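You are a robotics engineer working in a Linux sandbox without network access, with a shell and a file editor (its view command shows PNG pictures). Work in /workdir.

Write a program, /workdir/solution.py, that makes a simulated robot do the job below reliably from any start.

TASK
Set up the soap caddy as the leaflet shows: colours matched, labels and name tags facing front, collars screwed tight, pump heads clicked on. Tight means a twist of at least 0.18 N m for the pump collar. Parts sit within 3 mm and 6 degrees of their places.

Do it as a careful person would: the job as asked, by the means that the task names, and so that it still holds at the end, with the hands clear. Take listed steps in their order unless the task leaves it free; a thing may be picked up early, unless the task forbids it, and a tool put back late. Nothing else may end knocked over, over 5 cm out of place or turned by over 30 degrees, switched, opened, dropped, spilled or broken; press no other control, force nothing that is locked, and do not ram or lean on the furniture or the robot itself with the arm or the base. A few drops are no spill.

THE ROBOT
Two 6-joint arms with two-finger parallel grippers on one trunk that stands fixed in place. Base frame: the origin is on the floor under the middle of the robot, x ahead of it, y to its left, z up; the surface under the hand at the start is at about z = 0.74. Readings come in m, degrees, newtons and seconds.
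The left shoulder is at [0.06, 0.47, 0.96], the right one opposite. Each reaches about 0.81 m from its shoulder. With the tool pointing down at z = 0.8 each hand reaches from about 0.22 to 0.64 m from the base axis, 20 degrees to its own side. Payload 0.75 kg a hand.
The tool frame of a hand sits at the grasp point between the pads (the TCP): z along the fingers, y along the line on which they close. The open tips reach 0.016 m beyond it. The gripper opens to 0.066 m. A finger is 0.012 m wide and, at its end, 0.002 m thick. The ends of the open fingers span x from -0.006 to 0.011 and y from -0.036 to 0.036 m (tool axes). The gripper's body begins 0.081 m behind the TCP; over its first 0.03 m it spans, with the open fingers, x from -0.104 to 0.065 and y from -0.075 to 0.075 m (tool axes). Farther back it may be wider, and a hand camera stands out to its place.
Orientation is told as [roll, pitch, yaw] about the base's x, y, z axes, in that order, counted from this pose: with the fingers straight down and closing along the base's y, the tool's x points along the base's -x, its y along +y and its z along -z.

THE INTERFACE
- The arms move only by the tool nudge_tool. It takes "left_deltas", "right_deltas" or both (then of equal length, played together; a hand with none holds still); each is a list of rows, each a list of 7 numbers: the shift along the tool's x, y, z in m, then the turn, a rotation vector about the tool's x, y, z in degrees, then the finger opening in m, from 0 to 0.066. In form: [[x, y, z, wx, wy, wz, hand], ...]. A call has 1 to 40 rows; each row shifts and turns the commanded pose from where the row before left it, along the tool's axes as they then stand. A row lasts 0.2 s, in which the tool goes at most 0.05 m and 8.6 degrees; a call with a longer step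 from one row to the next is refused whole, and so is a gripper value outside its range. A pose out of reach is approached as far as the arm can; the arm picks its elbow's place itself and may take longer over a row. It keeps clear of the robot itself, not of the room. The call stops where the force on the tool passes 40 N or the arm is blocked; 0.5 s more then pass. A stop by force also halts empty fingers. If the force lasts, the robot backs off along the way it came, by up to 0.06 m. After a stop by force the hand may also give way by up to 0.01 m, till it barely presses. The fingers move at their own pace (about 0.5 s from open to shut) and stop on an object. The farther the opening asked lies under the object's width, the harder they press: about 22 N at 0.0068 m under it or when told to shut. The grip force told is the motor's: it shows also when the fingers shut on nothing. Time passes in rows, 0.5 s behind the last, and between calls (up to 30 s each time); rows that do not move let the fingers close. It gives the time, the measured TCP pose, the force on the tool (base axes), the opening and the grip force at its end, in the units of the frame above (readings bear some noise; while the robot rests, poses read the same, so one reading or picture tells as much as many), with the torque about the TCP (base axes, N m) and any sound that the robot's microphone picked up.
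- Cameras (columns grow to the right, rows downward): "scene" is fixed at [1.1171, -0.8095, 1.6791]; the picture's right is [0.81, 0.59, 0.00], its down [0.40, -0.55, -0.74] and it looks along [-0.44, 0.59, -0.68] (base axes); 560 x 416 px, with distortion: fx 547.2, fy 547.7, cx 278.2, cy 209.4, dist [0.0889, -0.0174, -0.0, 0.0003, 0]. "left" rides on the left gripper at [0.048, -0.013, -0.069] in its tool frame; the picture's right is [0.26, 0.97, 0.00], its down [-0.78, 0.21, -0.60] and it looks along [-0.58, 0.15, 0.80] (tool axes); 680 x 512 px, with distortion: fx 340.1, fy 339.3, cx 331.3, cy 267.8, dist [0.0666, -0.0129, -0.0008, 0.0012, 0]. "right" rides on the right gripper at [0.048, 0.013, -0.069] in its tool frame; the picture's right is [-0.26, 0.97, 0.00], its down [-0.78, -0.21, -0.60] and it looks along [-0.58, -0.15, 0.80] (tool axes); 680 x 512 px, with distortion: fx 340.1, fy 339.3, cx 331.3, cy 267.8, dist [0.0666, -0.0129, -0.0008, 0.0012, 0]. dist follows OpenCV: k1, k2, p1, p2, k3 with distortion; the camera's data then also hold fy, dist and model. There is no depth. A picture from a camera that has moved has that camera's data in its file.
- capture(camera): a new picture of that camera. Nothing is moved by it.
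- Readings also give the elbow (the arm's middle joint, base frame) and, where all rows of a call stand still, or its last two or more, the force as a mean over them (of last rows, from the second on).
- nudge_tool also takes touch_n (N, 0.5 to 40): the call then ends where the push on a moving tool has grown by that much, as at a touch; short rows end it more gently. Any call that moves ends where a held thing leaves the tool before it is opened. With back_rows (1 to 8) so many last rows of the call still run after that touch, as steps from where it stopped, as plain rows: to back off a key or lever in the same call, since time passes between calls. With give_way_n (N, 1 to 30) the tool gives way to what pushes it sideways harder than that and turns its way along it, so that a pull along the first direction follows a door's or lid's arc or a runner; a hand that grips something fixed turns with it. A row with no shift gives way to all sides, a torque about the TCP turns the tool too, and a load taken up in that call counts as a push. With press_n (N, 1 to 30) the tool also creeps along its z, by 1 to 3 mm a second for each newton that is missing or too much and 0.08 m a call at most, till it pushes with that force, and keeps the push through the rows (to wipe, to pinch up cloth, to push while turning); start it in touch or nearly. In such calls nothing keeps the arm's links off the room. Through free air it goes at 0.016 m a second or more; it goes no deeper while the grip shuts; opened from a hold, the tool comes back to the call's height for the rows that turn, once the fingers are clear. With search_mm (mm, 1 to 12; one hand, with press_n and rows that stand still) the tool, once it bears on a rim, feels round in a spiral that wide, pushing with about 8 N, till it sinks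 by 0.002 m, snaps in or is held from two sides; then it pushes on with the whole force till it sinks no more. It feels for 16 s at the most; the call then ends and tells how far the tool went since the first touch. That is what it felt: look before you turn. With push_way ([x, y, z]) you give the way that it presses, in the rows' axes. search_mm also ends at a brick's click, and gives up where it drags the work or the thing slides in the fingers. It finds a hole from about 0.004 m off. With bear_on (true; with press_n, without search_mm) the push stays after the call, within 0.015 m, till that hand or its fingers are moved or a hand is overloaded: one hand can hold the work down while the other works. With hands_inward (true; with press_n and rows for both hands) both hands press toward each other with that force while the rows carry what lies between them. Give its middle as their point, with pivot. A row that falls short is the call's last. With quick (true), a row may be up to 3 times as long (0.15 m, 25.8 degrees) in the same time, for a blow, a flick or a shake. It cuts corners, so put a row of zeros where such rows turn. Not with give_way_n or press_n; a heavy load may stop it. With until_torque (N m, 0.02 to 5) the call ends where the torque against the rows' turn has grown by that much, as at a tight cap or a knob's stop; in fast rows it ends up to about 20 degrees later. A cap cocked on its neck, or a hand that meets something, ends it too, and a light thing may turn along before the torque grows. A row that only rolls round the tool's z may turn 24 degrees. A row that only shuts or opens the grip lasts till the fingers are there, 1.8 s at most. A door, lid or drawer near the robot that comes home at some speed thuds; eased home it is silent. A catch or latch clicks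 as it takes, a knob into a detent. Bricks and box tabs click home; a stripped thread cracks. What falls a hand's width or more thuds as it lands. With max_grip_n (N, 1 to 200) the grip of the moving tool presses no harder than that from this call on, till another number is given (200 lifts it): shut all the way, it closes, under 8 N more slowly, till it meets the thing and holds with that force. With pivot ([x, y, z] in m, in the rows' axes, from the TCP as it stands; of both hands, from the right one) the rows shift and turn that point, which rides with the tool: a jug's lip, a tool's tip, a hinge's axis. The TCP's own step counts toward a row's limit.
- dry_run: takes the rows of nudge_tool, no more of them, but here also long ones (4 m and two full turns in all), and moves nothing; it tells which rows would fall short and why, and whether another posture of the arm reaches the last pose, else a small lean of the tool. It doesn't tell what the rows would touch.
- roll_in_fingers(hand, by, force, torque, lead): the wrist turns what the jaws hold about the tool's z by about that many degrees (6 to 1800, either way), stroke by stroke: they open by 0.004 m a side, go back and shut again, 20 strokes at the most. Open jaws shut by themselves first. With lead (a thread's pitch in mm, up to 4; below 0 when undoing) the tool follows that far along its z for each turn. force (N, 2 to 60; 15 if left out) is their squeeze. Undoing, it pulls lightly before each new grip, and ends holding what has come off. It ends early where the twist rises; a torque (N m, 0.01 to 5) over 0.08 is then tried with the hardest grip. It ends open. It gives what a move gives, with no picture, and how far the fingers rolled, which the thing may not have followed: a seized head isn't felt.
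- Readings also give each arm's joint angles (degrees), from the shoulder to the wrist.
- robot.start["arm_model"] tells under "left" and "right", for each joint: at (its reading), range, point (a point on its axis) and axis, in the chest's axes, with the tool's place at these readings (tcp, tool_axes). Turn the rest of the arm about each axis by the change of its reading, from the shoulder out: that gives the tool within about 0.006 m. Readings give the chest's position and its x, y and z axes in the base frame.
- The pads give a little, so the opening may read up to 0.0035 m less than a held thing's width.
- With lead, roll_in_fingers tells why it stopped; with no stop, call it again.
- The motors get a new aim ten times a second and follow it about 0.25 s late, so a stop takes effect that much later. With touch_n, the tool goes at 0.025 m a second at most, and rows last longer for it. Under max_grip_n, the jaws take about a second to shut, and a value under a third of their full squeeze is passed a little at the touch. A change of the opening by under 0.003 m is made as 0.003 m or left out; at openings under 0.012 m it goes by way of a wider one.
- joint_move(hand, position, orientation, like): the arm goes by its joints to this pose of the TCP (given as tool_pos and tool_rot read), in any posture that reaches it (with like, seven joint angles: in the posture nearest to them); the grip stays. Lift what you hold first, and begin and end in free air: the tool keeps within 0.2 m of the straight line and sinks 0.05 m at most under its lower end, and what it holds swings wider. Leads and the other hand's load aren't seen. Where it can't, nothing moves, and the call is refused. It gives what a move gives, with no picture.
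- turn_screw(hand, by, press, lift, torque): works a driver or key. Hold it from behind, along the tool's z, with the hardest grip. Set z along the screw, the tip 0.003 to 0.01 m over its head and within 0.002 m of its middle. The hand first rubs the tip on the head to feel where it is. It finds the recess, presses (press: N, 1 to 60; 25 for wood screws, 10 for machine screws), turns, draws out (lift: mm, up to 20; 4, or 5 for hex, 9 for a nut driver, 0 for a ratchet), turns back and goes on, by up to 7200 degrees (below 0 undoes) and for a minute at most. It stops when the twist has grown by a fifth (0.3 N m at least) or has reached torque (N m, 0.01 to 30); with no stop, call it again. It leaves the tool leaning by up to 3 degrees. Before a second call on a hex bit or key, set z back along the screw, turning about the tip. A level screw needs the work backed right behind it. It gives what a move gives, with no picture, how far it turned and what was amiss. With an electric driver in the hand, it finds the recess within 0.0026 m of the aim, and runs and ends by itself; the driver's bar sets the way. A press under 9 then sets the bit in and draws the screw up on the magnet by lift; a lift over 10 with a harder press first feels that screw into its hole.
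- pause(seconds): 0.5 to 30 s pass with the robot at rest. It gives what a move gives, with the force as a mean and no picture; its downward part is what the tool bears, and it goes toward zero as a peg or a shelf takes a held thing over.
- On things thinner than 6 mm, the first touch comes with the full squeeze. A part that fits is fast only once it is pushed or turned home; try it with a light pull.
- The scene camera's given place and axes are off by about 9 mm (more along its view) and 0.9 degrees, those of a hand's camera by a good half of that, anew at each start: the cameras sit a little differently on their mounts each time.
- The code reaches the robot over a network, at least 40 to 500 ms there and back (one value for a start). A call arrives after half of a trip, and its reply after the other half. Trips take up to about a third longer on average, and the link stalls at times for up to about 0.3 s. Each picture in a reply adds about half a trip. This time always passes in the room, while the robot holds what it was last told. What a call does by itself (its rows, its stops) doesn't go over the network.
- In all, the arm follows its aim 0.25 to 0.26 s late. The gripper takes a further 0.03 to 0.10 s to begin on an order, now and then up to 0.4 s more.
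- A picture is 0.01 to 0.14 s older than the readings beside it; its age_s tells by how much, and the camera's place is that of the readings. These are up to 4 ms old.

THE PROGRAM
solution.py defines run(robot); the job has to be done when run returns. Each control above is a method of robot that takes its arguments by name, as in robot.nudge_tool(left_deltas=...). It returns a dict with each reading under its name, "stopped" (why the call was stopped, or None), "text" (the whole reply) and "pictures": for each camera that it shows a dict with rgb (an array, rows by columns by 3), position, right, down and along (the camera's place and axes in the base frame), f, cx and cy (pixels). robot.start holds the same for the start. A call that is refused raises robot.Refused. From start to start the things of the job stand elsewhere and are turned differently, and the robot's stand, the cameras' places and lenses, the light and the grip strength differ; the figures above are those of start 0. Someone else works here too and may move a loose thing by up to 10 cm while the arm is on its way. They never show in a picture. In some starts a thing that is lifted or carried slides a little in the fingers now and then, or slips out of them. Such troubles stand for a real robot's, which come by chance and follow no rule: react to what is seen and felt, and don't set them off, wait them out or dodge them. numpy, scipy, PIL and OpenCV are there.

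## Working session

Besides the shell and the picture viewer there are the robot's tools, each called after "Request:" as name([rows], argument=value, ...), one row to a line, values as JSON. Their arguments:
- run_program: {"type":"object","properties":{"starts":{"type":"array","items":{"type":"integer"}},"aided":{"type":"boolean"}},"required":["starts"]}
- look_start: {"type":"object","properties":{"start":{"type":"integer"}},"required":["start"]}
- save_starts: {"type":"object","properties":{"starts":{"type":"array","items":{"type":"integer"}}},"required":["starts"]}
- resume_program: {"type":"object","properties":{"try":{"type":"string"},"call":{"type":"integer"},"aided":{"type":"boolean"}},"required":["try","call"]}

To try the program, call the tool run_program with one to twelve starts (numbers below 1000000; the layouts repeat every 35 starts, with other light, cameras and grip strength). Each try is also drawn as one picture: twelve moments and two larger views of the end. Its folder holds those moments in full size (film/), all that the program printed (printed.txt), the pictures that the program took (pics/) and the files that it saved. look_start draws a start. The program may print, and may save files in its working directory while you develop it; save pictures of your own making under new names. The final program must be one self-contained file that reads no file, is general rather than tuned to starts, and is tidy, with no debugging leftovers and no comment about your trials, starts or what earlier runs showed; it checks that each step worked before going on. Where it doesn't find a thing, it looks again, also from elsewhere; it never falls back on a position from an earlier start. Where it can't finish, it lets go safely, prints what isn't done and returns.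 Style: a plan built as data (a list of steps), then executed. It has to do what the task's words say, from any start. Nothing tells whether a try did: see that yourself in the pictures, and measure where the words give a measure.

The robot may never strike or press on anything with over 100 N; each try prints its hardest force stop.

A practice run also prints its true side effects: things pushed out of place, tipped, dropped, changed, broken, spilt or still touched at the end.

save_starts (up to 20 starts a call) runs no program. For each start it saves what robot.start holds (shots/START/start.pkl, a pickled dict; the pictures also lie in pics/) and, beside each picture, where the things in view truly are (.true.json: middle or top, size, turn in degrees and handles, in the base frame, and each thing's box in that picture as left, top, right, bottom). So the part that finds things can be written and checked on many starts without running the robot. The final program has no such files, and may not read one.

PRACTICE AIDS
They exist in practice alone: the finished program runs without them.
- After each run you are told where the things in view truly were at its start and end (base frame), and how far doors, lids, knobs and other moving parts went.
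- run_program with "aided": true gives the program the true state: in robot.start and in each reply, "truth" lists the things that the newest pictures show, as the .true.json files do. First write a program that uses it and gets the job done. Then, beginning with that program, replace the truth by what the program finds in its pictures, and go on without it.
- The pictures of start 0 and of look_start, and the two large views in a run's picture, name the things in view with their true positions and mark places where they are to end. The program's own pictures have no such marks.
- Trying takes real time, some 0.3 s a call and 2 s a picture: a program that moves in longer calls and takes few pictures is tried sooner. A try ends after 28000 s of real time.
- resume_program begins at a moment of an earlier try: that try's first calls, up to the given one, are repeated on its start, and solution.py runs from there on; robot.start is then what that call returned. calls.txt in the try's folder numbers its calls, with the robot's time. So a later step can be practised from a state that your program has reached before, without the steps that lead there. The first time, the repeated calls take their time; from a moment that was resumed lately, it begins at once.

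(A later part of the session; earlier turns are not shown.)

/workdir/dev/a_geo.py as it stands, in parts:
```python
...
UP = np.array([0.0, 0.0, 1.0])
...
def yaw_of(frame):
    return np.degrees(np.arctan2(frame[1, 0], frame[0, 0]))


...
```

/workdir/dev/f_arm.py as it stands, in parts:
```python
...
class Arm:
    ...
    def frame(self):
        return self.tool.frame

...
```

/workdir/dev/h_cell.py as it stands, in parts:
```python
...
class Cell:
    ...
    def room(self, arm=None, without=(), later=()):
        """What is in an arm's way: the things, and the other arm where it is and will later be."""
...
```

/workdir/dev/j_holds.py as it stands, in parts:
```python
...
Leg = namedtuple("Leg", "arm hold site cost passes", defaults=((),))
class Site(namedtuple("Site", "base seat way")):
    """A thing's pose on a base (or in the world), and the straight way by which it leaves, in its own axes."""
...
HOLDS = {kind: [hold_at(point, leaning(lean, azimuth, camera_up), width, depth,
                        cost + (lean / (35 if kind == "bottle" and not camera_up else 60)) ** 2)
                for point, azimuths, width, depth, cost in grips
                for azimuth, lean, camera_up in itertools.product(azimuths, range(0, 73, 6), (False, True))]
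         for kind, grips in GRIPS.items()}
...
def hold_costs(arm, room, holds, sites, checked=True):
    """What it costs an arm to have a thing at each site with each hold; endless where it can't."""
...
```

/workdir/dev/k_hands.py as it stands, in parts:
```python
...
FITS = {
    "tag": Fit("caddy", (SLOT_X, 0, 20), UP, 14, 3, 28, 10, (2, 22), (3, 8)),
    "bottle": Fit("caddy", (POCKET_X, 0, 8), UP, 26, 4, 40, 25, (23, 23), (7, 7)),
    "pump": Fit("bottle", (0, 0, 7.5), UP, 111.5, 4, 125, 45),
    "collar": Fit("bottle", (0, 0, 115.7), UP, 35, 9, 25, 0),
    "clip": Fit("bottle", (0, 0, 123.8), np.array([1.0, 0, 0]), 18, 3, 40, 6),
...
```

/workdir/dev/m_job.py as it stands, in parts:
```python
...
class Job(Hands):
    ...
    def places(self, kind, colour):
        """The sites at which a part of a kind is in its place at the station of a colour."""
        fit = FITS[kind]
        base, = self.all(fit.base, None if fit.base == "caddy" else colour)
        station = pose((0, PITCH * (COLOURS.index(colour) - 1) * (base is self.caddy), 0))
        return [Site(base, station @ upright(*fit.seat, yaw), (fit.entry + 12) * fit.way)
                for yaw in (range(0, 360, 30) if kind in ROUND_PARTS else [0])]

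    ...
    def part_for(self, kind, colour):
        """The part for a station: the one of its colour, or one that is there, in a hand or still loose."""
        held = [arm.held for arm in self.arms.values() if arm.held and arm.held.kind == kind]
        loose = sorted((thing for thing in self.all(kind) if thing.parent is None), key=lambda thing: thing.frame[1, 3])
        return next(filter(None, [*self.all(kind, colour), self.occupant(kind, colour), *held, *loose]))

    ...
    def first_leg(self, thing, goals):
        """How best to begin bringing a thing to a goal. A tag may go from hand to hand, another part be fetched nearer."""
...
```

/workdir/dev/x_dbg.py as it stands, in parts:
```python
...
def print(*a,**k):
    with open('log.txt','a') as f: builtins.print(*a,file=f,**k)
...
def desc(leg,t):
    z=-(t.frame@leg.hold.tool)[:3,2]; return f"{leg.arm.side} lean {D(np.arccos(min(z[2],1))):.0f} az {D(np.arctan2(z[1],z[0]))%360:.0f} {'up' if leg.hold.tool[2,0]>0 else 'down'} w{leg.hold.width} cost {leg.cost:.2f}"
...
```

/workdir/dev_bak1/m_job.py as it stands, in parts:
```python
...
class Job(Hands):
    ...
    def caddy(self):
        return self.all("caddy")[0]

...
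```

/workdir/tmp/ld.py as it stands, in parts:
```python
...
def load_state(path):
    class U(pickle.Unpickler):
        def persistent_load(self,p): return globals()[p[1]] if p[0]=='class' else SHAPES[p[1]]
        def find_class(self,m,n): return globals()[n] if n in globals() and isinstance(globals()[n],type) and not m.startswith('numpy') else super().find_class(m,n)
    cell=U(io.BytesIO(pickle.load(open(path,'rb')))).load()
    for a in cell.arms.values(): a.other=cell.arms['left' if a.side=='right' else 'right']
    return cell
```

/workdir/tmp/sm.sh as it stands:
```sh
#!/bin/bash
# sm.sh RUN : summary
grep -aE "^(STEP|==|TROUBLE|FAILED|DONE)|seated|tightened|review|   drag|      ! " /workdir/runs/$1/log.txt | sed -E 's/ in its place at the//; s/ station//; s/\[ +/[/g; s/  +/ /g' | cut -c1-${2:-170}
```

```bash
cd /workdir; for s in 100 104 43 103 92; do echo "##### $s"; tmp/sm.sh 051_start$s 190 | grep -aE "TROUBLE|FAILED|==.*clip|STEP 2[1-9]|review" | tail -22; done
```

```text
##### 100
STEP 21 slide the purple lock clip on call 736 t 1706.1 cpu 291
TROUBLE slide the purple lock clip on : the purple clip cannot be brought to its place 736
TROUBLE slide the purple lock clip on : the purple clip cannot be brought to its place 740
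TROUBLE slide the purple lock clip on : the purple clip cannot be brought to its place 743
TROUBLE slide the purple lock clip on : the purple clip cannot be brought to its place 745
TROUBLE slide the purple lock clip on : the purple clip cannot be brought to its place 749
FAILED Could not slide the purple lock clip on: the purple clip cannot be brought to its place.
FAILED Not done: slide the purple lock clip on; slide the orange lock clip on; slide the teal lock clip on; see that the teal lock clip sits right; click a head onto the teal bottle; see tha
##### 104
 review collar
TROUBLE put the teal name tag into its slot : the teal tag cannot be passed from hand to hand 310
STEP 21 slide the purple lock clip on call 872 t 1845.1 cpu 268
TROUBLE slide the purple lock clip on : the purple clip cannot be brought to its place 872
TROUBLE slide the purple lock clip on : the purple clip cannot be brought to its place 876
TROUBLE slide the purple lock clip on : the purple clip cannot be brought to its place 878
TROUBLE slide the purple lock clip on : the purple clip cannot be brought to its place 880
TROUBLE slide the purple lock clip on : the purple clip cannot be brought to its place 882
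FAILED Could not slide the purple lock clip on: the purple clip cannot be brought to its place.
FAILED Not done: slide the purple lock clip on; slide the orange lock clip on; slide the teal lock clip on; see that the teal lock clip sits right; click a head onto the teal bottle; see tha
##### 43
STEP 21 slide the purple lock clip on call 771 t 1511.4 cpu 233
== purple clip right lean 48 az 180 down w21.8 cost 15.52 [0. -310. 4.] passes 0
TROUBLE slide the purple lock clip on : the purple clip cannot be brought to its place 793
TROUBLE slide the purple lock clip on : the purple clip cannot be brought to its place 797
TROUBLE slide the purple lock clip on : the purple clip cannot be brought to its place 800
TROUBLE slide the purple lock clip on : the purple clip cannot be brought to its place 803
TROUBLE slide the purple lock clip on : the purple clip cannot be brought to its place 805
FAILED Could not slide the purple lock clip on: the purple clip cannot be brought to its place.
FAILED Not done: slide the purple lock clip on; slide the orange lock clip on; slide the teal lock clip on; see that the teal lock clip sits right; click a head onto the teal bottle; see tha
##### 103
STEP 21 slide the purple lock clip on call 786 t 1648.8 cpu 252
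== purple clip right lean 48 az 180 down w21.8 cost 16.02 [0. -280. 4.] passes 0
== purple clip right lean 36 az 181 down w21.8 cost 11.88 [-51.84 -68.14 132.08] passes 0
== purple clip left lean 36 az 148 down w25.5 cost 6.99 [-53.64 75.88 132.56] passes 0
TROUBLE slide the purple lock clip on : the fingers did not get a proper hold of the purple clip 845
 review purple clip
TROUBLE slide the purple lock clip on : the purple clip cannot be brought to its place 861
TROUBLE slide the purple lock clip on : the purple clip cannot be brought to its place 863
TROUBLE slide the purple lock clip on : the purple clip cannot be brought to its place 865
TROUBLE slide the purple lock clip on : the purple clip cannot be brought to its place 867
FAILED Could not slide the purple lock clip on: the purple clip cannot be brought to its place.
FAILED Not done: slide the purple lock clip on; slide the orange lock clip on; slide the teal lock clip on; see that the teal lock clip sits right; click a head onto the teal bottle; see tha
##### 92
STEP 21 slide the purple lock clip on call 731 t 1533.4 cpu 270
== purple clip right lean 42 az 212 down w25.5 cost 10.12 [-51.27 -105.38 132.24] passes 0
== purple clip left lean 24 az 184 down w21.8 cost 0.38 [-53.85 37.97 132.7 ] passes 0
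STEP 22 slide the orange lock clip on call 794 t 1630.6 cpu 284
== orange clip right lean 42 az 180 down w21.8 cost 4.84 [-51.57 -105.1 132.29] passes 0
TROUBLE slide the orange lock clip on : the orange clip is not where it was 797
 review orange clip
TROUBLE slide the orange lock clip on : the orange clip cannot be brought to its place 809
TROUBLE slide the orange lock clip on : the orange clip cannot be brought to its place 811
TROUBLE slide the orange lock clip on : the orange clip cannot be brought to its place 813
TROUBLE slide the orange lock clip on : the orange clip cannot be brought to its place 815
FAILED Could not slide the orange lock clip on: the orange clip cannot be brought to its place.
FAILED Not done: slide the orange lock clip on; slide the teal lock clip on; see that the teal lock clip sits right; click a head onto the teal bottle; see that the orange lock clip sits rig
```

```bash
cd /workdir; cat tmp/ld.py; cat tmp/r1.py; cat dev/d_kin.py dev/g_room.py
```

```text
from stub import *
import io
def load_state(path):
    class U(pickle.Unpickler):
        def persistent_load(self,p): return globals()[p[1]] if p[0]=='class' else SHAPES[p[1]]
        def find_class(self,m,n): return globals()[n] if n in globals() and isinstance(globals()[n],type) and not m.startswith('numpy') else super().find_class(m,n)
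    cell=U(io.BytesIO(pickle.load(open(path,'rb')))).load()
    for a in cell.arms.values(): a.other=cell.arms['left' if a.side=='right' else 'right']
    return cell
from ld import *
import time
def where(arm,room,q):
    b=arm.balls(q[None])[0]; g=room.gaps(b[:,None],40.); k=g.argmin(); return f"gap {g[k]:.1f} ball {k}/{len(b)} {b[k].round(0)}"
cell=load_state('/workdir/runs/050_start100/s10.pkl')
t=cell.all('bottle','orange')[0]; goals=cell.places('bottle','orange'); leg=cell.first_leg(t,goals); print(desc(leg,t)); arm=leg.arm
t.attach(None); T=t.frame@leg.hold.tool
q=arm.solve(raised(T,40))[0]; arm.joints=q; arm.linkage.moved_to(q); arm.width=22.4; arm.held=t; arm.hold=leg.hold; t.put(arm.tool,inverse(leg.hold.tool),spread(0,0))
room=cell.room(arm); print(np.degrees(q),where(arm,room,q),arm.berth)
end=arm.solve(raised(cell.tool_for(arm,goals[0].base,goals[0].seat,34),20))[0]; print(np.degrees(end),where(arm,room,end))
for a in (5,10,18,28): print(a,where(arm,room,q+a*RAISE_HAND),'|',where(arm,room,end+a*RAISE_HAND))
t0=time.time(); p=route(arm,room,end); print(len(p),room.gaps(arm.balls(np.array(p))).round(0),time.time()-t0); print(np.degrees(arm.other.joints))


# ---------------------------------------------------------------------- the arms' geometry

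SIGN = {"right": 1, "left": -1}
UPPER_ARM, FOREARM, HAND = 305.94, 300.0, 199.7
ELBOW_BEND = np.radians(78.69)
JOINT_AXIS = (2, 1, 1, 0, 1, 0)
LIMITS = np.radians([[-110, -104, 2, -175, 0, -175], [110, 70, 150, 175, 126, 175]])
LONGEST_SPAN = 600.0
TOOL_DOWN = np.diag([-1.0, 1.0, -1.0])
TOOL_IN_LINK = pose((HAND, 0, 0), about("y", 90))


def chain(joints):
    """The frames of the six links and of the tool, from the shoulder, for one set of angles or many."""
    angles = np.moveaxis(joints + np.array([0, -ELBOW_BEND, ELBOW_BEND - np.pi / 2, 0, 0, 0]), -1, 0)
    frames = [np.eye(4)]
    for angle, axis, length in zip(angles, JOINT_AXIS, (0, 0, UPPER_ARM, FOREARM, 0, 0)):
        link = np.tile(pose((length, 0, 0)), np.shape(angle) + (1, 1))
        a, b = (axis + 1) % 3, (axis + 2) % 3
        link[..., a, a] = link[..., b, b] = np.cos(angle)
        link[..., b, a], link[..., a, b] = np.sin(angle), -np.sin(angle)
        frames.append(frames[-1] @ link)
    return frames[1:] + [frames[-1] @ TOOL_IN_LINK]


def jacobian(frames):
    """How the joints shift the tool (rows 0-2) and turn it (rows 3-5)."""
    axes = np.array([frame[:3, axis] for frame, axis in zip(frames, JOINT_AXIS)])
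    return np.c_[np.cross(axes, frames[6][:3, 3] - np.array([frame[:3, 3] for frame in frames[:6]])), axes].T


def joints_for(tools):
    """The joint angles for tool poses (from the shoulder), and the distances to the wrist that they ask for."""
    wrist = tools[..., :3, 3] - HAND * tools[..., :3, 2]
    span = np.linalg.norm(wrist, axis=-1)
    reach = np.clip(span, 100, UPPER_ARM + FOREARM - 1e-3)
    waist, slope = np.arctan2(wrist[..., 1], wrist[..., 0]), np.arcsin(wrist[..., 2] / span)
    upper = slope + np.arccos((UPPER_ARM ** 2 + reach ** 2 - FOREARM ** 2) / (2 * UPPER_ARM * reach))
    lower = slope - np.arccos((FOREARM ** 2 + reach ** 2 - UPPER_ARM ** 2) / (2 * FOREARM * reach))
    along = np.stack([np.cos(waist) * np.cos(lower), np.sin(waist) * np.cos(lower), np.sin(lower)], -1)
    across = np.stack([-np.sin(waist), np.cos(waist), 0 * waist], -1)
    hand = np.stack([along, across, np.cross(along, across)], -2) @ tools[..., :3, :3] @ TOOL_IN_LINK[:3, :3].T
    shoulder = ELBOW_BEND - upper
    return np.stack([waist, shoulder, np.pi / 2 - shoulder - lower, np.arctan2(hand[..., 1, 0], -hand[..., 2, 0]),
                     np.arccos(np.clip(hand[..., 0, 0], -1, 1)), np.arctan2(hand[..., 0, 1], hand[..., 0, 2])],
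                    -1), span


def strain(joints, span):
    """A cost that grows toward the joints' limits and the stretched arm, and is endless too near them."""
    room = np.degrees(np.minimum(joints - LIMITS[0], LIMITS[1] - joints)) / [8, 2.5, 5, 7, 10, 7]
    cost = (np.maximum(3 - room, 0) ** 2).sum(-1) / 4 + np.maximum(span - 565, 0) ** 2 / 1200
    return np.where((room.min(-1) > 1) & (span < LONGEST_SPAN), cost, np.inf)


def leaning(tilt, azimuth, camera_up):
    """Tool axes with the wrist tilted away from the vertical, toward an azimuth (degrees)."""
    return about("z", azimuth - 180) @ about("y", -tilt) @ TOOL_DOWN @ about("z", 180 if camera_up else 0)


def shoulder_of(side):
    return pose((60, -470 * SIGN[side], 960))


def read_tool(side, reply):
    turn = Rotation.from_euler("xyz", reply[side + "_tool_rot"], degrees=True).as_matrix()
    return pose(1000 * np.array(reply[side + "_tool_pos"]), turn @ TOOL_DOWN)


def read_joints(side, reply):
    """Joint angles from a reply, sharpened by its finer reading of the tool's pose."""
    sign = SIGN[side]
    joints = np.radians(np.array(reply[side + "_joint angles"])[[0, 1, 3, 4, 5, 6]] * [sign, 1, 1, sign, 1, sign])
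    frames = chain(joints)
    miss = step_between(frames[6], inverse(shoulder_of(side)) @ read_tool(side, reply))
    weight = np.repeat([0.012, 1.0], 3)
    rows = np.vstack([jacobian(frames) * weight[:, None], np.eye(6)])
    return joints + np.linalg.lstsq(rows, np.r_[miss * weight, np.zeros(6)], rcond=None)[0]


class Linkage(Body):
    """An arm's end in its shoulder's frame. What is estimated are the errors of the joints' readings:
    a constant, a sine and a cosine of the angle, and a slack that changes as the joint moves."""

    SLACK = np.radians([0.03, 0.04, 0.06, 0.2, 0.25, 0.1])

    def __init__(self, belief, shoulder, joints):
        sigmas = np.r_[np.radians([1, 1, 1, 2.5, 2.5, 2.5] + [0.3] * 12), self.SLACK]
        self.joints, self.errors, self.belief, self.parent = joints, np.zeros(24), belief, shoulder
        self.update()
        belief.add(self, np.diag(sigmas ** 2))

    @staticmethod
    def terms(joints):
        return np.stack([np.ones_like(joints), np.sin(joints), np.cos(joints), np.ones_like(joints)], -2)

    def true_joints(self, joints):
        return joints + (self.terms(joints) * self.errors.reshape(4, 6)).sum(-2)

    def update(self):
        self.frames = chain(self.true_joints(self.joints))
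        self.local = self.frames[6]

    def correct(self, step):
        self.errors = self.errors + step
        self.update()

    def own_rows(self):
        return (jacobian(self.frames)[:, None] * self.terms(self.joints)).reshape(6, 24)

    def moved_to(self, joints):
        memory = np.exp(-np.degrees(np.abs(joints - self.joints)) / 3 - 0.01)
        span = slice(self.span.stop - 6, self.span.stop)
        rows = np.zeros((6, len(self.belief.doubt)))
        rows[:, span] = np.diag(memory)
        self.belief.rewrite(span, rows, np.diag((1 - memory ** 2) * self.SLACK ** 2))
        self.joints, self.errors = joints, self.errors * np.r_[np.ones(18), memory]
        self.update()


# ---------------------------------------------------------------------- the gripper and its camera

OPEN = 66.0
FINGERTIP = np.array([3.5, 0.0, 15.8])
BLADE = ((-60, 7.1, 33.6, -27.8, 24.1), (15.8, 0, 2.3, -1.4, 8.36))
KNUCKLE = ((-66, 7.9, 31, 0, 26), (-46, 5.8, 27, 0, 26), (-38, 5, 25, 0, 22.5), (-32, 4.4, 22, 0, 17))
PALM = Shape([box(-26, 20, -76, 76, -100, -66), box(-120, -20, -25, 25, -140, -92), box(20, 70, -25, 25, -110, -66),
              box(-32, 32, -32, 32, -240, -100)])


def fingers(opening, pieces=(BLADE, KNUCKLE)):
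    """Both fingers in the tool's frame. A piece lists sections: z, inner and outer y, low and high x."""
    return Shape([[[(x, way * (opening / 2 + y), z)
                    for x, y in [(high, outer), (0.8 * low, outer), (low, inner), (high, inner)][::way]]
                   for z, inner, outer, low, high in piece] for piece in pieces for way in (1, -1)])


def hand_balls(opening):
    """Balls that cover a hand and the room that it needs: x, y, z in the tool's frame, and the radius."""
    balls = [(x, y, -85, 16) for x in (-11, 4) for y in range(-60, 61, 20)]
    balls += [(55, 10, -79, 15), (55, -10, -79, 15), (35, 0, -100, 20), (-45, 0, -120, 22), (-70, 0, -125, 22),
              (-98, 0, -115, 28), (-5, 0, -112, 32), (0, 0, -145, 30), (0, 0, -175, 30)]
    for z in (14.5, 9, 3, -5, -15, -28, -43, -58):
        inner, outer, low, high = [np.interp(z, *np.array(BLADE)[:, [0, k]].T) for k in (1, 2, 3, 4)]
        radius = (outer - inner) / 2
        balls += [(x, way * (opening + inner + outer) / 2, z, radius) for way in (1, -1)
                  for x in np.linspace(low + 0.6 * radius, high - 0.6 * radius, 3)]
    balls = np.array(balls)
    balls[:, 3] += 1.0 + 0.04 * (FINGERTIP[2] - balls[:, 2])
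    return balls


def fit_mount(view, stated, opening):
    """Where a hand's camera truly sits in the tool's frame, from the open fingers that it sees."""
    belief = Belief()
    blades = Body(belief, None, np.eye(4), spread(0, 0), fingers(opening, [BLADE]), -BRIGHT)
    knuckles = Body(belief, None, np.eye(4), spread(0, 0), fingers(opening, [KNUCKLE]))
    camera = Body(belief, None, stated, spread(4, 0.35))
    shot = Shot(view, camera, [(knuckles, 3.0)])
    outline = shot.outline(blades, spacing=9.0)
    shifts = np.stack(np.meshgrid(*[np.arange(-12.0, 13)] * 3), -1).reshape(-1, 3)
    score = outline.scores(view.project(outline.seen - shifts[:, None]), 3.0) * (1 - 6e-4 * (shifts ** 2).sum(1))
    start = np.zeros(len(belief.doubt))
    start[camera.span][:3] = stated[:3, :3] @ shifts[score.argmax()]
    adjust(belief, shot, [blades], (8, 6, 4, 3, 2, 1.5, 1), start)
    return camera.frame, shot.outline(blades).match()


# ---------------------------------------------------------------------- keeping clear of things

SURROUNDINGS = [block(900, 900, -100, 0), block(900, 200, 0, 65, y=645), block(900, 200, 0, 65, y=-645),
                block(200, 900, 0, 65, x=450), block(200, 900, 0, 65, x=-440)]
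RAISE_HAND, WANDERING = np.radians([0, -1, 0, 0, 1, 0]), np.radians([15, 15, 15, 30, 25, 35])


def skin_of(kind, frame, spacing=14.0):
    """Points all over the bulk of a thing."""
    points = []
    for centre, half, radius in BULK[kind]:
        grid = np.stack(np.meshgrid(*[np.linspace(-h, h, int(2 * h / spacing) + 2) for h in half]), -1).reshape(-1, 3)
        grid = grid[(np.abs(grid) > half - 1e-6).any(1)]
        core = np.clip(grid[:, :2], radius - half[:2], half[:2] - radius)
        grid[:, :2] = core + radius * unit(grid[:, :2] - core)
        points.append(carry(frame @ centre, grid))
    return np.vstack(points)


class Room:
    """The table and the things on it as blocks, and balls that stand for an arm. A lost thing may be anywhere."""

    def __init__(self, things, balls=np.zeros((0, 4))):
        blocks = SURROUNDINGS + [(thing.frame @ centre, half, radius) for thing in things if not thing.lost
                                 for centre, half, radius in BULK[thing.kind]]
        lost = [thing for thing in things if thing.lost and thing.kind != "holder"]
        heights = [thing.shape.start[:, 2].max() + (TRAY_FLOOR if thing.lost else thing.frame[2, 3])
                   for thing in things if thing in lost or any(map(thing.rides_on, lost))]
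        blocks += [block(900, 900, 0, max(heights))] if heights else []
        self.blocks = [(inverse(frame), half, radius) for frame, half, radius in blocks]
        self.middles = np.array([frame[:3, 3] for frame, _, _ in blocks])
        self.extents = np.array([np.abs(frame[:3, :3]) @ half for frame, half, _ in blocks])
        self.balls = balls

    def gaps(self, balls, enough=30.0):
        """How far each set of balls (..., ball, 4) keeps from everything; no more is told than enough."""
        flat = balls.reshape(-1, 4)
        gaps = np.full(len(flat), enough)
        low, high = (flat[:, :3] - flat[:, 3:] - enough).T.copy(), (flat[:, :3] + flat[:, 3:] + enough).T.copy()
        for (back, half, radius), middle, extent in zip(self.blocks, self.middles, self.extents):
            near = np.flatnonzero(low[2] < middle[2] + extent[2])
            for axis in (1, 0):
                near = near[(low[axis, near] < (middle + extent)[axis]) & (high[axis, near] > (middle - extent)[axis])]
            if len(near):
                beyond = np.abs(carry(back, flat[near, :3])) - half
                side = beyond[:, :2] + radius
                side = np.hypot(*np.maximum(side, 0).T) + np.minimum(side.max(1), 0) - radius
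                gap = np.hypot(np.maximum(side, 0), np.maximum(beyond[:, 2], 0))
                gap += np.minimum(np.maximum(side, beyond[:, 2]), 0)
                gaps[near] = np.minimum(gaps[near], gap - flat[near, 3])
        if len(self.balls):
            apart = cdist(flat[:, :3], self.balls[:, :3]) - self.balls[:, 3]
            gaps = np.minimum(gaps, apart.min(1) - flat[:, 3])
        return gaps.reshape(balls.shape[:-1]).min(-1)


def eased(waypoints, pace=1.0):
    """Joint angles, row by row, along straight legs that start and end gently."""
    rows = []
    for start, end in zip(waypoints, waypoints[1:]):
        tools = chain(start + np.linspace(0, 1, 9)[:, None] * (end - start))[6]
        length = np.linalg.norm(np.diff(tools[:, :3, 3], axis=0), axis=1).sum()
        count = int(max(length / 28, np.degrees(np.abs(end - start)).max() / 6.5) / pace) + 2
        share = np.arange(1, count + 1) / count
        rows += list(start + (share - 0.1 * np.sin(2 * np.pi * share))[:, None] * (end - start))
    return np.array(rows)


def is_easy(joints):
    return np.isfinite(strain(joints, size(chain(joints)[4][:3, 3])))


def grown_way(start, end, is_clear):
    """Waypoints from a tree of clear legs that is grown at random from either end; or None."""
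    chance, trees = np.random.default_rng(0), ([[start]], [[end]])
    for turn in range(800):
        tree, other = trees[::1 - turn % 2 * 2]
        aim = start + chance.uniform() * (end - start) + 8 * RAISE_HAND + WANDERING * chance.normal(size=6)
        branch = min(tree, key=lambda branch: size((branch[-1] - aim) / WANDERING))
        branch = branch + [branch[-1] + chance.uniform(0.05, 0.7) * unit(aim - branch[-1])]
        if is_easy(branch[-1]) and is_clear(branch[-2:]):
            tree.append(branch)
            rest = min(other, key=lambda rest: size((rest[-1] - branch[-1]) / WANDERING))
            if is_clear([branch[-1], rest[-1]]):
                return (branch + rest[::-1])[::1 - turn % 2 * 2]
    return None


def shortened(way, is_clear):
    """The way without the waypoints that it can do without."""
    if len(way) < 3:
        return way
    farthest = next((k for k in range(len(way) - 1, 1, -1) if is_clear([way[0], way[k]])), 1)
    return way[:1] + shortened(way[farthest:], is_clear)


def route(arm, room, end):
    """Joint angles that lead an arm, with what it holds, clear of the room to other angles; or None.
    Only near its ends may the route come as close to things as the ends do."""
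    start = arm.joints
    at_ends = room.gaps(arm.balls(np.array([start, end])), arm.berth + 2) - 1.5
    lifted = [[start] + [start + a * RAISE_HAND] * (a > 0) + [end + b * RAISE_HAND] * (b > 0) + [end]
              for a, b in sorted(itertools.product((0, 5, 10, 18, 28), repeat=2), key=sum)]
    for berth, widening in ((arm.berth, 40.0), (arm.berth / 2, 0.0)):
        def is_clear(way):
            return all(map(is_easy, way[1:-1])) and all(
                (room.gaps(arm.balls(rows), berth + 1)
                 > np.minimum((at_ends + widening * cdist(rows, [start, end], "chebyshev")).min(1), berth)).all()
                for rows in (eased(way, pace) for pace in (2.0, 0.3)))

        way = next(filter(is_clear, lifted), None) or grown_way(start, end, is_clear)
        if way:
            return list(eased(shortened(way, is_clear)))
    return None
```

```bash
cd /workdir; cat dev/f_arm.py; cat dev/x_dbg.py; cat exp/full.py; cat mk.sh
```

```text
# ---------------------------------------------------------------------- moving a soft arm

HINDRANCES, LINK_BALLS = ("out of reach", "leant on something"), 12


class Trouble(Exception):
    """A step did not go as it should."""


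def between(start, end, share):
    return shifted(start, share * step_between(start, end))


def straight(poses, pace):
    """Poses along straight lines from the first pose through the others, about pace millimetres apart."""
    path = []
    for start, end in zip(poses, poses[1:]):
        step = step_between(start, end)
        count = int(max(size(step[:3]), 200 * size(step[3:])) / pace) + 1
        path += [between(start, end, (k + 1) / count) for k in range(count)]


class Arm:
    """One arm. Its joints trail their aims by an amount that depends on the way they last moved, so
    every aim is set ahead by that lag, and the lag is learnt from the readings."""

    LAG = np.radians([[0.1, 0.65, 0.55, 0.12, 0.25, 0.12], [-0.1, -0.35, 0.1, -0.12, -0.1, -0.12]])
    STIFFNESS = np.array([80.0, 220.0, 200.0, 50.0, 50.0, 10.0]) * 1000

    def __init__(self, robot, belief, stand, side):
        self.robot, self.side = robot, side
        self.other = self.held = self.hold = self.free_spot = None
        self.reply, self.joints = robot.start, read_joints(side, robot.start)
        self.aim, self.ways, self.learnt = self.joints, np.zeros(6, int), np.zeros((2, 6))
        self.opening, self.width = OPEN, 1000 * robot.start[side + "_gripper_width"]
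        self.shoulder = Body(belief, stand, shoulder_of(side), spread(6, 0.5))
        self.linkage = Linkage(belief, self.shoulder, self.joints)
        self.tool = Body(belief, self.linkage, np.eye(4), spread(1, 0.3), fingers(self.width))
        self.palm = Body(belief, self.tool, np.eye(4), np.zeros((0, 0)), PALM)
        view = View(robot.start["pictures"][side])
        stated = inverse(read_tool(side, robot.start)) @ view.stated
        self.camera = Body(belief, self.tool, fit_mount(view, stated, self.width)[0], spread(0.2, 0.06))

    @property
    def frame(self):
        return self.tool.frame

    @property
    def berth(self):
        """How far the arm should keep from things on its way: the farther, the less sure its own place is."""
        return 12 + 1.5 * self.tool.doubt_against(None)

    def solve(self, tools):
        """The joint readings at which the tool truly has these poses, and what they cost."""
        true, span = joints_for(inverse(self.shoulder.frame) @ tools @ inverse(self.tool.local))
        joints = true
        for _ in range(2):
            joints = joints + true - self.linkage.true_joints(joints)
        return joints, strain(joints, span)

    def balls(self, joints, opening=None):
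        """Balls that cover the arm and what it holds, for rows of joint angles."""
        frames = [self.shoulder.frame @ frame for frame in chain(self.linkage.true_joints(joints))]
        hand = hand_balls(self.width if opening is None else opening)
        if self.held and opening is None:
            skin = skin_of(self.held.kind, self.held.local)
            hand = np.vstack([hand, np.c_[skin, np.full(len(skin), 2.0)]])
        parts = [(frames[1], [(x, 0, 0, 58) for x in (180, 240, 300)]),
                 (frames[2], [(x, 0, 0, 42) for x in range(60, 301, 30)]), (frames[6] @ self.tool.local, hand)]
        return np.concatenate([np.concatenate([
            np.array(balls)[:, :3] @ frame[:, :3, :3].transpose(0, 2, 1) + frame[:, None, :3, 3],
            np.tile(np.array(balls)[:, 3:], (len(joints), 1, 1))], -1) for frame, balls in parts], 1)

    def lag(self, joints, ways):
        """How far each joint rests from its aim after moving down (way 0) or up (way 1)."""
        frames = chain(joints)
        heading = frames[0][:3, 0]
        load = heading @ (0.006 * frames[2] + 0.0105 * frames[4] + 0.004 * frames[6])[:3, 3]
        lag = self.LAG + self.learnt
        lag[:, 1] += np.radians([0.16, 0.1]) * load
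        return lag[ways, np.arange(6)]

    def learn(self, miss, gain):
        miss = np.clip(miss, -0.012, 0.012)
        self.learnt[self.ways, np.arange(6)] += gain * miss
        self.learnt[1 - self.ways, np.arange(6)] += 0.4 * gain * miss
        self.learnt = np.clip(self.learnt, -0.02, 0.02)

    def note(self, reply):
        for arm in (self, self.other):
            arm.reply, arm.width = reply, 1000 * reply[arm.side + "_gripper_width"]
            arm.tool.shape = fingers(arm.width)
            arm.joints = read_joints(arm.side, reply)
            arm.linkage.moved_to(arm.joints)

    def check(self, may_stop=False):
        """Raise if the last call lost what is held, or ended early when it should not."""
        cut_short = self.reply["stopped"] or next((words for words in HINDRANCES if words in self.reply["text"]), None)
        if cut_short:
            self.aim = self.joints
        if self.held and not self.opening and self.width < 0.4 * self.hold.width:
            raise Trouble(f"the {self.held} slipped out of the fingers")
        if cut_short and not may_stop:
            raise Trouble(f"the {self.side} arm was held up: {cut_short}")
        return not cut_short

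    def send(self, aims, still=0, **options):
        """Play aims of the joints as rows of the tool; False if a stop that was asked for came."""
        rows, last = [], chain(self.aim)[6]
        for aim in aims:
            target = chain(aim)[6]
            step = step_between(np.eye(4), inverse(last) @ target)
            count = int(max(size(step[:3]) / 48, np.degrees(size(step[3:])) / 8.4)) + 1
            start = last
            for k in range(count):
                now = between(start, target, (k + 1) / count)
                step = step_between(np.eye(4), inverse(last) @ now)
                rows.append(np.r_[step[:3] / 1000, np.degrees(step[3:]), self.opening / 1000].tolist())
                last = now
        rows += [[0.0] * 6 + [self.opening / 1000]] * still
        self.aim = aims[-1] if aims else self.aim
        for first in range(0, len(rows), 40):
            self.note(self.robot.nudge_tool(**{self.side + "_deltas": rows[first:first + 40]}, **options))
            if not self.check(may_stop="until_torque" in options):
                return False
        return True

    def follow(self, path, exact=True, free=True, start=None, **options):
        """Move through joint angles. If exact, a joint that reverses first takes up its play.
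        free: nothing is touched, so that what is missed at the end is lag."""
        aims, last, moved = [], self.joints if start is None else start, np.zeros(6, bool)
        self.asked = path[-1]
        for joints in path:
            if (joints < LIMITS[0]).any() or (joints > LIMITS[1]).any() or np.abs(joints - last).max() > 0.5:
                raise Trouble(f"the {self.side} arm cannot go that way")
            moving = np.abs(joints - last) > np.radians(0.01)
            ways = np.where(moving, joints > last, self.ways).astype(int)
            lag = self.lag(joints, ways)
            if exact and (ways != self.ways)[:3].any():
                aims.append(last - lag)
            aims.append(joints - lag)
            last, self.ways, moved = np.where(moving, joints, last), ways, moved | moving
        arrived = self.send(aims, still=int(exact), **options)
        if arrived and free:
            self.learn((self.joints - path[-1]) * moved, 0.6)
        return arrived

    def fly(self, path):
        """Follow a route through free air, and remember where it ends as a spot to come back to."""
        self.free_spot = None
        self.follow(path, exact=False)
        self.free_spot = carry(self.frame, FINGERTIP)

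    def back_out(self):
        """Draw the hand back to where it came from, or else lift it."""
        shift = 30 * UP if self.free_spot is None else self.free_spot - carry(self.frame, FINGERTIP)
        if size(shift) > 3:
            self.line(pose(shift) @ self.frame, pace=8, free=False)

    def miss(self, target, point):
        """The step that would bring the tool to a pose, about a point of the tool."""
        return step_between(self.frame @ pose(point), target @ pose(point))

    def line(self, *targets, pace=20.0, **options):
        """Move the tool along straight lines, by about pace millimetres a row."""
        return self.follow(list(self.solve(straight([self.frame, *targets], pace))[0]), **options)

    def reach(self, target, within, point=FINGERTIP):
        """Go straight to a pose nearby, and correct what is missed."""
        for _ in range(3):
            self.line(target, pace=6)
            if size(self.miss(target, point)[:3]) < within:
                return

    def glide(self, *targets, pace=2.0):
        """Go on slowly in touch with something: from the pose last asked for, not from the one reached."""
        start = self.shoulder.frame @ chain(self.linkage.true_joints(self.asked))[6] @ self.tool.local
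        self.follow(list(self.solve(straight([start, *targets], pace))[0]), free=False, start=self.asked)

    def grip(self, opening, **options):
        self.opening = float(opening)
        self.send([], still=1, **options)

    def aim_at(self, aim):
        """Give the joints an absolute aim nearby: it is met more exactly than the end of a row."""
        if np.abs(aim - self.joints).max() > 0.35:
            raise Trouble(f"the {self.side} arm is far from where it should be")
        tool, sign = shoulder_of(self.side) @ chain(aim)[6], SIGN[self.side]
        try:
            reply = self.robot.joint_move(
                hand=self.side, position=(tool[:3, 3] / 1000).tolist(),
                orientation=Rotation.from_matrix(tool[:3, :3] @ TOOL_DOWN).as_euler("xyz", degrees=True).tolist(),
                like=np.insert(np.degrees(aim) * [sign, 1, 1, sign, 1, sign], 2, 0).tolist())
        except self.robot.Refused:
            self.send([aim], still=1)
        else:
            self.aim = aim
            self.note(reply)
            self.check()

    def relax(self):
        """Aim at where the arm is, so that it presses on nothing."""
        self.aim_at(self.joints - self.lag(self.joints, np.zeros(6, int)) / 2
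                    - self.lag(self.joints, np.ones(6, int)) / 2)

    def twist(self):
        """The torque against a clockwise turn about the vertical, from the last joint: it has the least friction."""
        axis = read_tool(self.side, self.reply)[:3, 2]
        return self.reply[self.side + "_moment"] @ axis / axis[2]

    def give(self, joints, force, point):
        """How far the joints yield when a point of the tool pushes with a force (world axes)."""
        frames = chain(joints)
        force = self.shoulder.frame[:3, :3].T @ force
        return jacobian(frames).T @ np.r_[force, np.cross(frames[6][:3, :3] @ point, force)] / self.STIFFNESS

    def press(self, target, force=np.zeros(3), point=FINGERTIP):
        """Go on to a pose, so as to push there with a force."""
        joints = self.solve(target)[0]
        self.aim_at(joints - self.lag(joints, self.ways) + self.give(joints, force, point))

    def shove(self, target, point):
        """Go straight to a pose against friction, pushing the harder along the way the more the tool trails."""
        start, way, force = self.frame, self.miss(target, point)[:3], 7.0
        count = int(size(way) / 10) + 1
        self.ways = (self.solve(target)[0] > self.joints).astype(int)
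        for k in range(1, count + 5):
            goal = between(start, target, min(k / count, 1))
            joints, last = self.solve(goal)[0], self.aim
            aim = joints - self.lag(joints, self.ways) + self.give(joints, force * unit(way), point)
            self.send([last + share * (aim - last) for share in (0.33, 0.67, 1)], still=1)
            behind = self.miss(goal, point)[:3] @ unit(way)
            if k >= count and behind < 2:
                return
            force = np.clip(force + 0.5 * behind, 0, 20)


import pickle, time, os, sys, traceback
np.set_printoptions(precision=2,suppress=True,linewidth=220)
D=np.degrees
import builtins
def print(*a,**k):
    with open('log.txt','a') as f: builtins.print(*a,file=f,**k)
def say(*a): print('FAILED',*a); builtins.print(*a)
def mm(x): return np.r_[x[:3],D(x[3:])]
NPIC=[0]; LOOKS=[]
def overlay(shot,things,name,k=1):
    im=shot.view.rgb.copy()
    for t in things:
        if getattr(t,'lost',False) or not shot.may_show(t): continue
        for p in shot.outline(t,spacing=5.).pixels: cv2.circle(im,tuple((p*8).astype(int)),5,(255,0,0) if getattr(t,'colour',0)!='orange' else (0,0,255),-1,cv2.LINE_AA,3)
    NPIC[0]+=1; cv2.putText(im,f'{NPIC[0]} {name}',(5,20),0,.6,(255,255,0),2)
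    cv2.imwrite(f'o{NPIC[0]:03d}.jpg',im[...,::-1],[1,92])
_note=Arm.note; LOG=[]
_aim_at=Arm.aim_at
def aim_at(self,aim): self._abs=aim.copy(); _aim_at(self,aim)
Arm.aim_at=aim_at
def save_log(): pickle.dump(LOG,open('log.pkl','wb'))
def note(self,reply):
    _note(self,reply); LOG.append((self.side,self.joints,np.array(reply[self.side+'_ft_force']),np.array(reply[self.side+'_moment']),getattr(self,'_abs',None),self.ways.copy(),str(self.held),reply['time'])); self._abs=None
    extra=[l for l in reply['text'].split('\n') if not l.startswith(('left_','right_','time','chest','right joints','left joints','stops so far'))]
    if extra: print('      !',reply['time'],extra)
Arm.note=note
def state(a): s=a.side; r=a.reply; return f"t={r['time']} F={np.array(r[s+'_ft_force'])} M={np.array(r[s+'_moment'])} w={a.width:.1f}/{r[s+'_finger_force']}"
def kit_of(truth):
    b=np.mean([t['centre'] for t in truth if t['name']=='square pump bottle'],0)*1000; p=np.mean([t['centre'] for t in truth if t['name']=='dip tube pump'],0)*1000
    d=p-b; yaw=np.arctan2(d[1],d[0])-np.arctan2(580,-22); R=spin([0,0,yaw]); o=b+R@[40,290,0]; o[2]=740
    return pose(o,R)
def dbg_survey(cell,shots):
    for sh in shots: overlay(sh,cell.things,'survey')
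_look=Cell.look
def look(cell,arm,name=None,things=None):
    name=name or sys._getframe(1).f_code.co_name
    t=time.process_time(); before=arm.frame; m=_look(cell,arm,things)
    print('   look',NPIC[0]+1,name,'tool',mm(step_between(before,arm.frame)),arm.side[0],' '.join(f'{k}:{v:.2f}' for k,v in m.items() if v<.5 or k in(arm.held,arm.other.held) or k.kind=='caddy' or (name=='survey' and k.kind in('tray','rack','leaflet'))),f'{time.process_time()-t:.1f}s')
    overlay(cell.last_shot,cell.things,name); back=inverse(arm.camera.frame)
    LOOKS.append(dict(n=NPIC[0],call=cell.robot.r_calls(),side=arm.side,width=arm.width,tool=back@arm.frame,cam=arm.camera.frame,things=[(t.kind,t.colour,back@t.frame,m.get(t),t is arm.held) for t in cell.things])); pickle.dump(LOOKS[-1],open('looks.pkl','ab')); return m
Cell.look=lambda cell,arm,things=None: look(cell,arm,sys._getframe(1).f_code.co_name,things)
def save_state(cell,name):
    r=cell.robot; cell.robot=None; cell.last_shot=None
    for a in cell.arms.values(): a.robot=None; a.reply={k:v for k,v in a.reply.items() if k!='pictures'}
    import copy
    pickle.dump(dump(cell),open(name+'.pkl','wb')); cell.robot=r
    for a in cell.arms.values(): a.robot=r
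    print('SAVED',name,'call',r.calls)
def dump(cell):
    import io
    class P(pickle.Pickler):
        def persistent_id(self,o):
            if isinstance(o,type) and globals().get(o.__name__) is o and o.__module__==Cell.__module__: return ('class',o.__name__)
            if isinstance(o,Shape):
                for k,v in SHAPES.items():
                    if v is o: return ('shape',k)
    f=io.BytesIO(); P(f).dump(cell); return f.getvalue()
def load_state(path,robot):
    import io
    class U(pickle.Unpickler):
        def persistent_load(self,p): return globals()[p[1]] if p[0]=='class' else SHAPES[p[1]]
    cell=U(io.BytesIO(pickle.load(open(path,'rb')))).load(); cell.robot=robot
    for a in cell.arms.values(): a.robot=robot; a.other=cell.arms['left' if a.side=='right' else 'right']
    return cell
class Counted:
    def __init__(s,r): s.r=r; s.calls=0; s.start=r.start; s.Refused=r.Refused
    def r_calls(s): return s.calls
    def __getattr__(s,n):
        f=getattr(s.r,n)
        def g(**k):
            r=f(**k); s.calls+=1
            if r.get('truth') and 'pictures' in r and r['pictures']: s.truth=r['truth']
            return r
        return g
def sweep(cell,arm,T): cell.travel(arm,arm.solve(T)[0])
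def rel(a,b,T=np.eye(4)): return mm(step_between(T,inverse(b.frame)@a.frame))
def see(cell,a,P,d,rise,az=None,name='see',**k):
    q=cell.viewpoint(a,np.array(P,float),d,rise,[] if az is None else [about('z',az)[:,1]],**k); cell.travel(a,q); return look(cell,a,name)
def calib(cell):
    for a,g in((cell.arms['right'],-1),(cell.arms['left'],1)):
        a.relax()
        see(cell,a,(50,g*290,10),330,70,spare=140); see(cell,a,(60,g*260,10),260,55,90,spare=140); see(cell,a,(30,g*40,30),260,55); see(cell,a,(20,g*290,30),260,60,0,spare=140)

def desc(leg,t):
    z=-(t.frame@leg.hold.tool)[:3,2]; return f"{leg.arm.side} lean {D(np.arccos(min(z[2],1))):.0f} az {D(np.arctan2(z[1],z[0]))%360:.0f} {'up' if leg.hold.tool[2,0]>0 else 'down'} w{leg.hold.width} cost {leg.cost:.2f}"
def inhand(a): return rel(a.held,a.tool,inverse(a.hold.tool))
NAME=dict(tag='name tag',bottle='square pump bottle',pump='dip tube pump',collar='pump collar',head='press-on pump head',clip='lock clip')
MID=dict(tag=(0,0,18),bottle=(0,0,59.5),pump=(0,0,71.5),collar=(0,0,8),head=(13.3,0,10.5),clip=(6.7,0,6))
def err(cell,t):
    c=[(carry(inverse(cell.K),1000*np.array(u['centre']))-carry(t.frame,MID[t.kind]),u) for u in getattr(cell.robot,'truth',[]) if u['name']==NAME[t.kind]]
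    if not c: return 'no truth'
    e,u=min(c,key=lambda x:size(x[0])); return f"truth-belief {e}"
def dbg_shot(cell,arm,shot,name,*a):
    overlay(shot,cell.things,name); print('   look',NPIC[0],name,*a)
def dbg_held(cell,arm,shots,*a):
    for sh in shots: overlay(sh,cell.things,'held')
    print('   look',NPIC[0],'held'+'2'*(len(shots)-1),*a)
def put_in(cell,t,c):
    leg=cell.fetch(t,cell.places(t.kind,c)); cell.deposit(leg.arm,leg.site)
def tr(cell,*ts):
    out=[]
    for t in ts:
        c=[carry(inverse(cell.K),1000*np.array(u['centre'])) for u in cell.robot.truth if u['name']==NAME[t.kind]]
        out.append(f"{t.kind} {min(c,key=lambda x:size(x-carry(t.frame,MID[t.kind]))).round(1) if c else None}")
    return ' '.join(out)
def yaws(cell,arm):
    if not YAWS or not cell.robot.start.get('truth') or not any(t.parent for t in cell.all('clip')): return ''
    old=cell.robot.truth; cell.robot.capture(camera='scene'); out=[]; T=cell.robot.truth; cell.robot.truth=old
    P=[(carry(inverse(cell.K),1000*np.array(u['centre'])),u) for u in T]; B=[(p,u) for p,u in P if u['name']==NAME['bottle']]
    for p,u in sorted(P,key=lambda x:(x[1]['name'],x[0][1])):
        if u['name'] in (NAME['clip'],NAME['head']) and p[2]>70 and B:
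            q,v=min(B,key=lambda b:abs(b[0][1]-p[1])); k='clip' if 'clip' in u['name'] else 'head'; a=u['yaw']-90-yaw_of(cell.K)
            d=p-about('z',a)@MID[k]-q; out.append(f"{k[0]}({d[0]:.0f},{d[1]:.0f},{u['yaw']-v['yaw']:.0f}d)")
    return 'TRUE '+' '.join(out)
YAWS=False
_attempt=Job.attempt
def attempt(cell,step):
    k=PLAN.index(step)
    print('STEP',k,step.text,'call',cell.robot.calls,'t',max(a.reply['time'] for a in cell.arms.values()),'cpu',round(time.process_time()))
    trouble=_attempt(cell,step)
    if not trouble: save_state(cell,f's{k+1}')
    return trouble
Job.attempt=attempt
def run(robot):
    robot=Counted(robot); first=0
    if RESUME:
        first,robot.calls=RESUME[1:]; cell=load_state(RESUME[0],robot)
    else:
        cell=Job(robot,find_kit(robot.start['pictures']['scene']))
        cell.K=kit_of(robot.start['truth']) if 'truth' in robot.start else np.eye(4)
    robot.truth=robot.start.get('truth',[])
    cell.work(PLAN[first:LAST+1])
    print('DONE','call',robot.calls,'t',max(a.reply['time'] for a in cell.arms.values()),'cpu',round(time.process_time()))
#!/bin/bash
# mk.sh [run_folder step] : dev build, optionally resuming before a step of an earlier run; LAST=n stops after a step
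cd /workdir
if [ -n "$1" ]; then c=$(grep -a "^SAVED s$2 " runs/$1/log.txt | awk '{print $4}'); r="('/workdir/runs/$1/s$2.pkl',$2,$c)"; echo "resume $1 call $c"; else r=None; fi
(echo "RESUME=$r; LAST=${LAST:-99}; $EXTRA"; cat exp/full.py) > tmp/cur.py; ./build.sh tmp/cur.py
```

```bash
cd /workdir/tmp; cat > r3.py <<'E'
from ld import *
import time,sys
def show(cell,t,goals):
    arms=cell.arms.values(); room=cell.room(without=[t])
    print(t,t.frame[:3,3].round(0),round(yaw_of(t.frame)),'parent',t.parent,'stand',cell.stand.frame[:3,3].round(0),round(yaw_of(cell.stand.frame),1),'caddy',cell.caddy.frame[:2,3].round(0),round(yaw_of(cell.caddy.frame),1))
    src=Site(None,t.frame,FITS[t.kind].lift*UP)
    for name,site in(('src',src),('goal',goals[0])):
        for a in arms:
            H=HOLDS[t.kind]; c0=hold_costs(a,room,H,[site],False)[0]; c1=hold_costs(a,room,H,[site])[0]
            print('  ',name,a.side,'kin',np.isfinite(c0).sum(),round(c0.min(),1),'free',np.isfinite(c1).sum(),round(c1.min(),1), desc(Leg(a,H[c1.argmin()],site,c1.min()),t) if name=='src' and np.isfinite(c1.min()) else '')
    t0=time.time(); leg=cell.first_leg(t,goals); print('  leg',leg.cost,leg.arm and (desc(leg,t),leg.site.frame[:3,3].round(0)),round(time.time()-t0,1))
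if __name__=='__main__':
  for run,k,kind,col in (('100',21,'clip','purple'),('104',21,'clip','purple'),('43',21,'clip','purple'),('103',21,'clip','purple'),('92',22,'clip','orange')):
    cell=load_state(f'/workdir/runs/051_start{run}/s{k}.pkl'); print('#',run)
    show(cell,cell.part_for(kind,col),cell.places(kind,col))
E
python3 r3.py
```

```text
# 100
purple clip [ 131. -206.    4.] 0 parent None stand [-519. -152. -741.] 0.5 caddy [-43. -15.] 1.5
   src right kin 22 4.2 free 0 inf 
   src left kin 0 inf free 0 inf 
   goal right kin 0 inf free 0 inf 
   goal left kin 191 0.0 free 95 0.0 
  leg inf None 1.2
# 104
purple clip [ 131. -206.    4.] 0 parent None stand [-570.  -35. -742.] -0.3 caddy [-41. -37.] 1.0
   src right kin 25 1.6 free 0 inf 
   src left kin 0 inf free 0 inf 
   goal right kin 23 3.8 free 0 inf 
   goal left kin 86 0.2 free 26 0.3 
  leg inf None 0.9
# 43
purple clip [ 131. -206.    4.] 0 parent None stand [-565.  -35. -740.] -0.4 caddy [-41.  -0.] 0.7
   src right kin 33 1.3 free 1 1.4 r48d:1.4
   src left kin 0 inf free 0 inf 
   goal right kin 15 4.3 free 0 inf 
   goal left kin 117 0.1 free 47 0.1 
  leg 15.523389945236842 ('r48d:15.5', array([   0., -310.,    4.])) 0.8
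# 103
purple clip [ 130. -206.    4.] 0 parent None stand [-567.  -35. -741.] -0.1 caddy [-42.   4.] 0.6
   src right kin 35 1.2 free 1 1.4 r48d:1.4
   src left kin 0 inf free 0 inf 
   goal right kin 12 4.4 free 0 inf 
   goal left kin 111 0.1 free 41 0.2 
  leg 16.017582990016425 ('r48d:16.0', array([   0., -280.,    4.])) 0.7
# 92
orange clip [ 130. -291.    4.] 0 parent None stand [-518. -144. -742.] 0.7 caddy [-42. -33.] 1.1
   src right kin 51 0.4 free 28 0.4 r36u:0.4
   src left kin 0 inf free 0 inf 
   goal right kin 29 3.7 free 0 inf 
   goal left kin 169 0.0 free 79 0.0 
  leg 4.83860590393275 ('r42d:4.8', array([ -52., -105.,  132.])) 0.4
```

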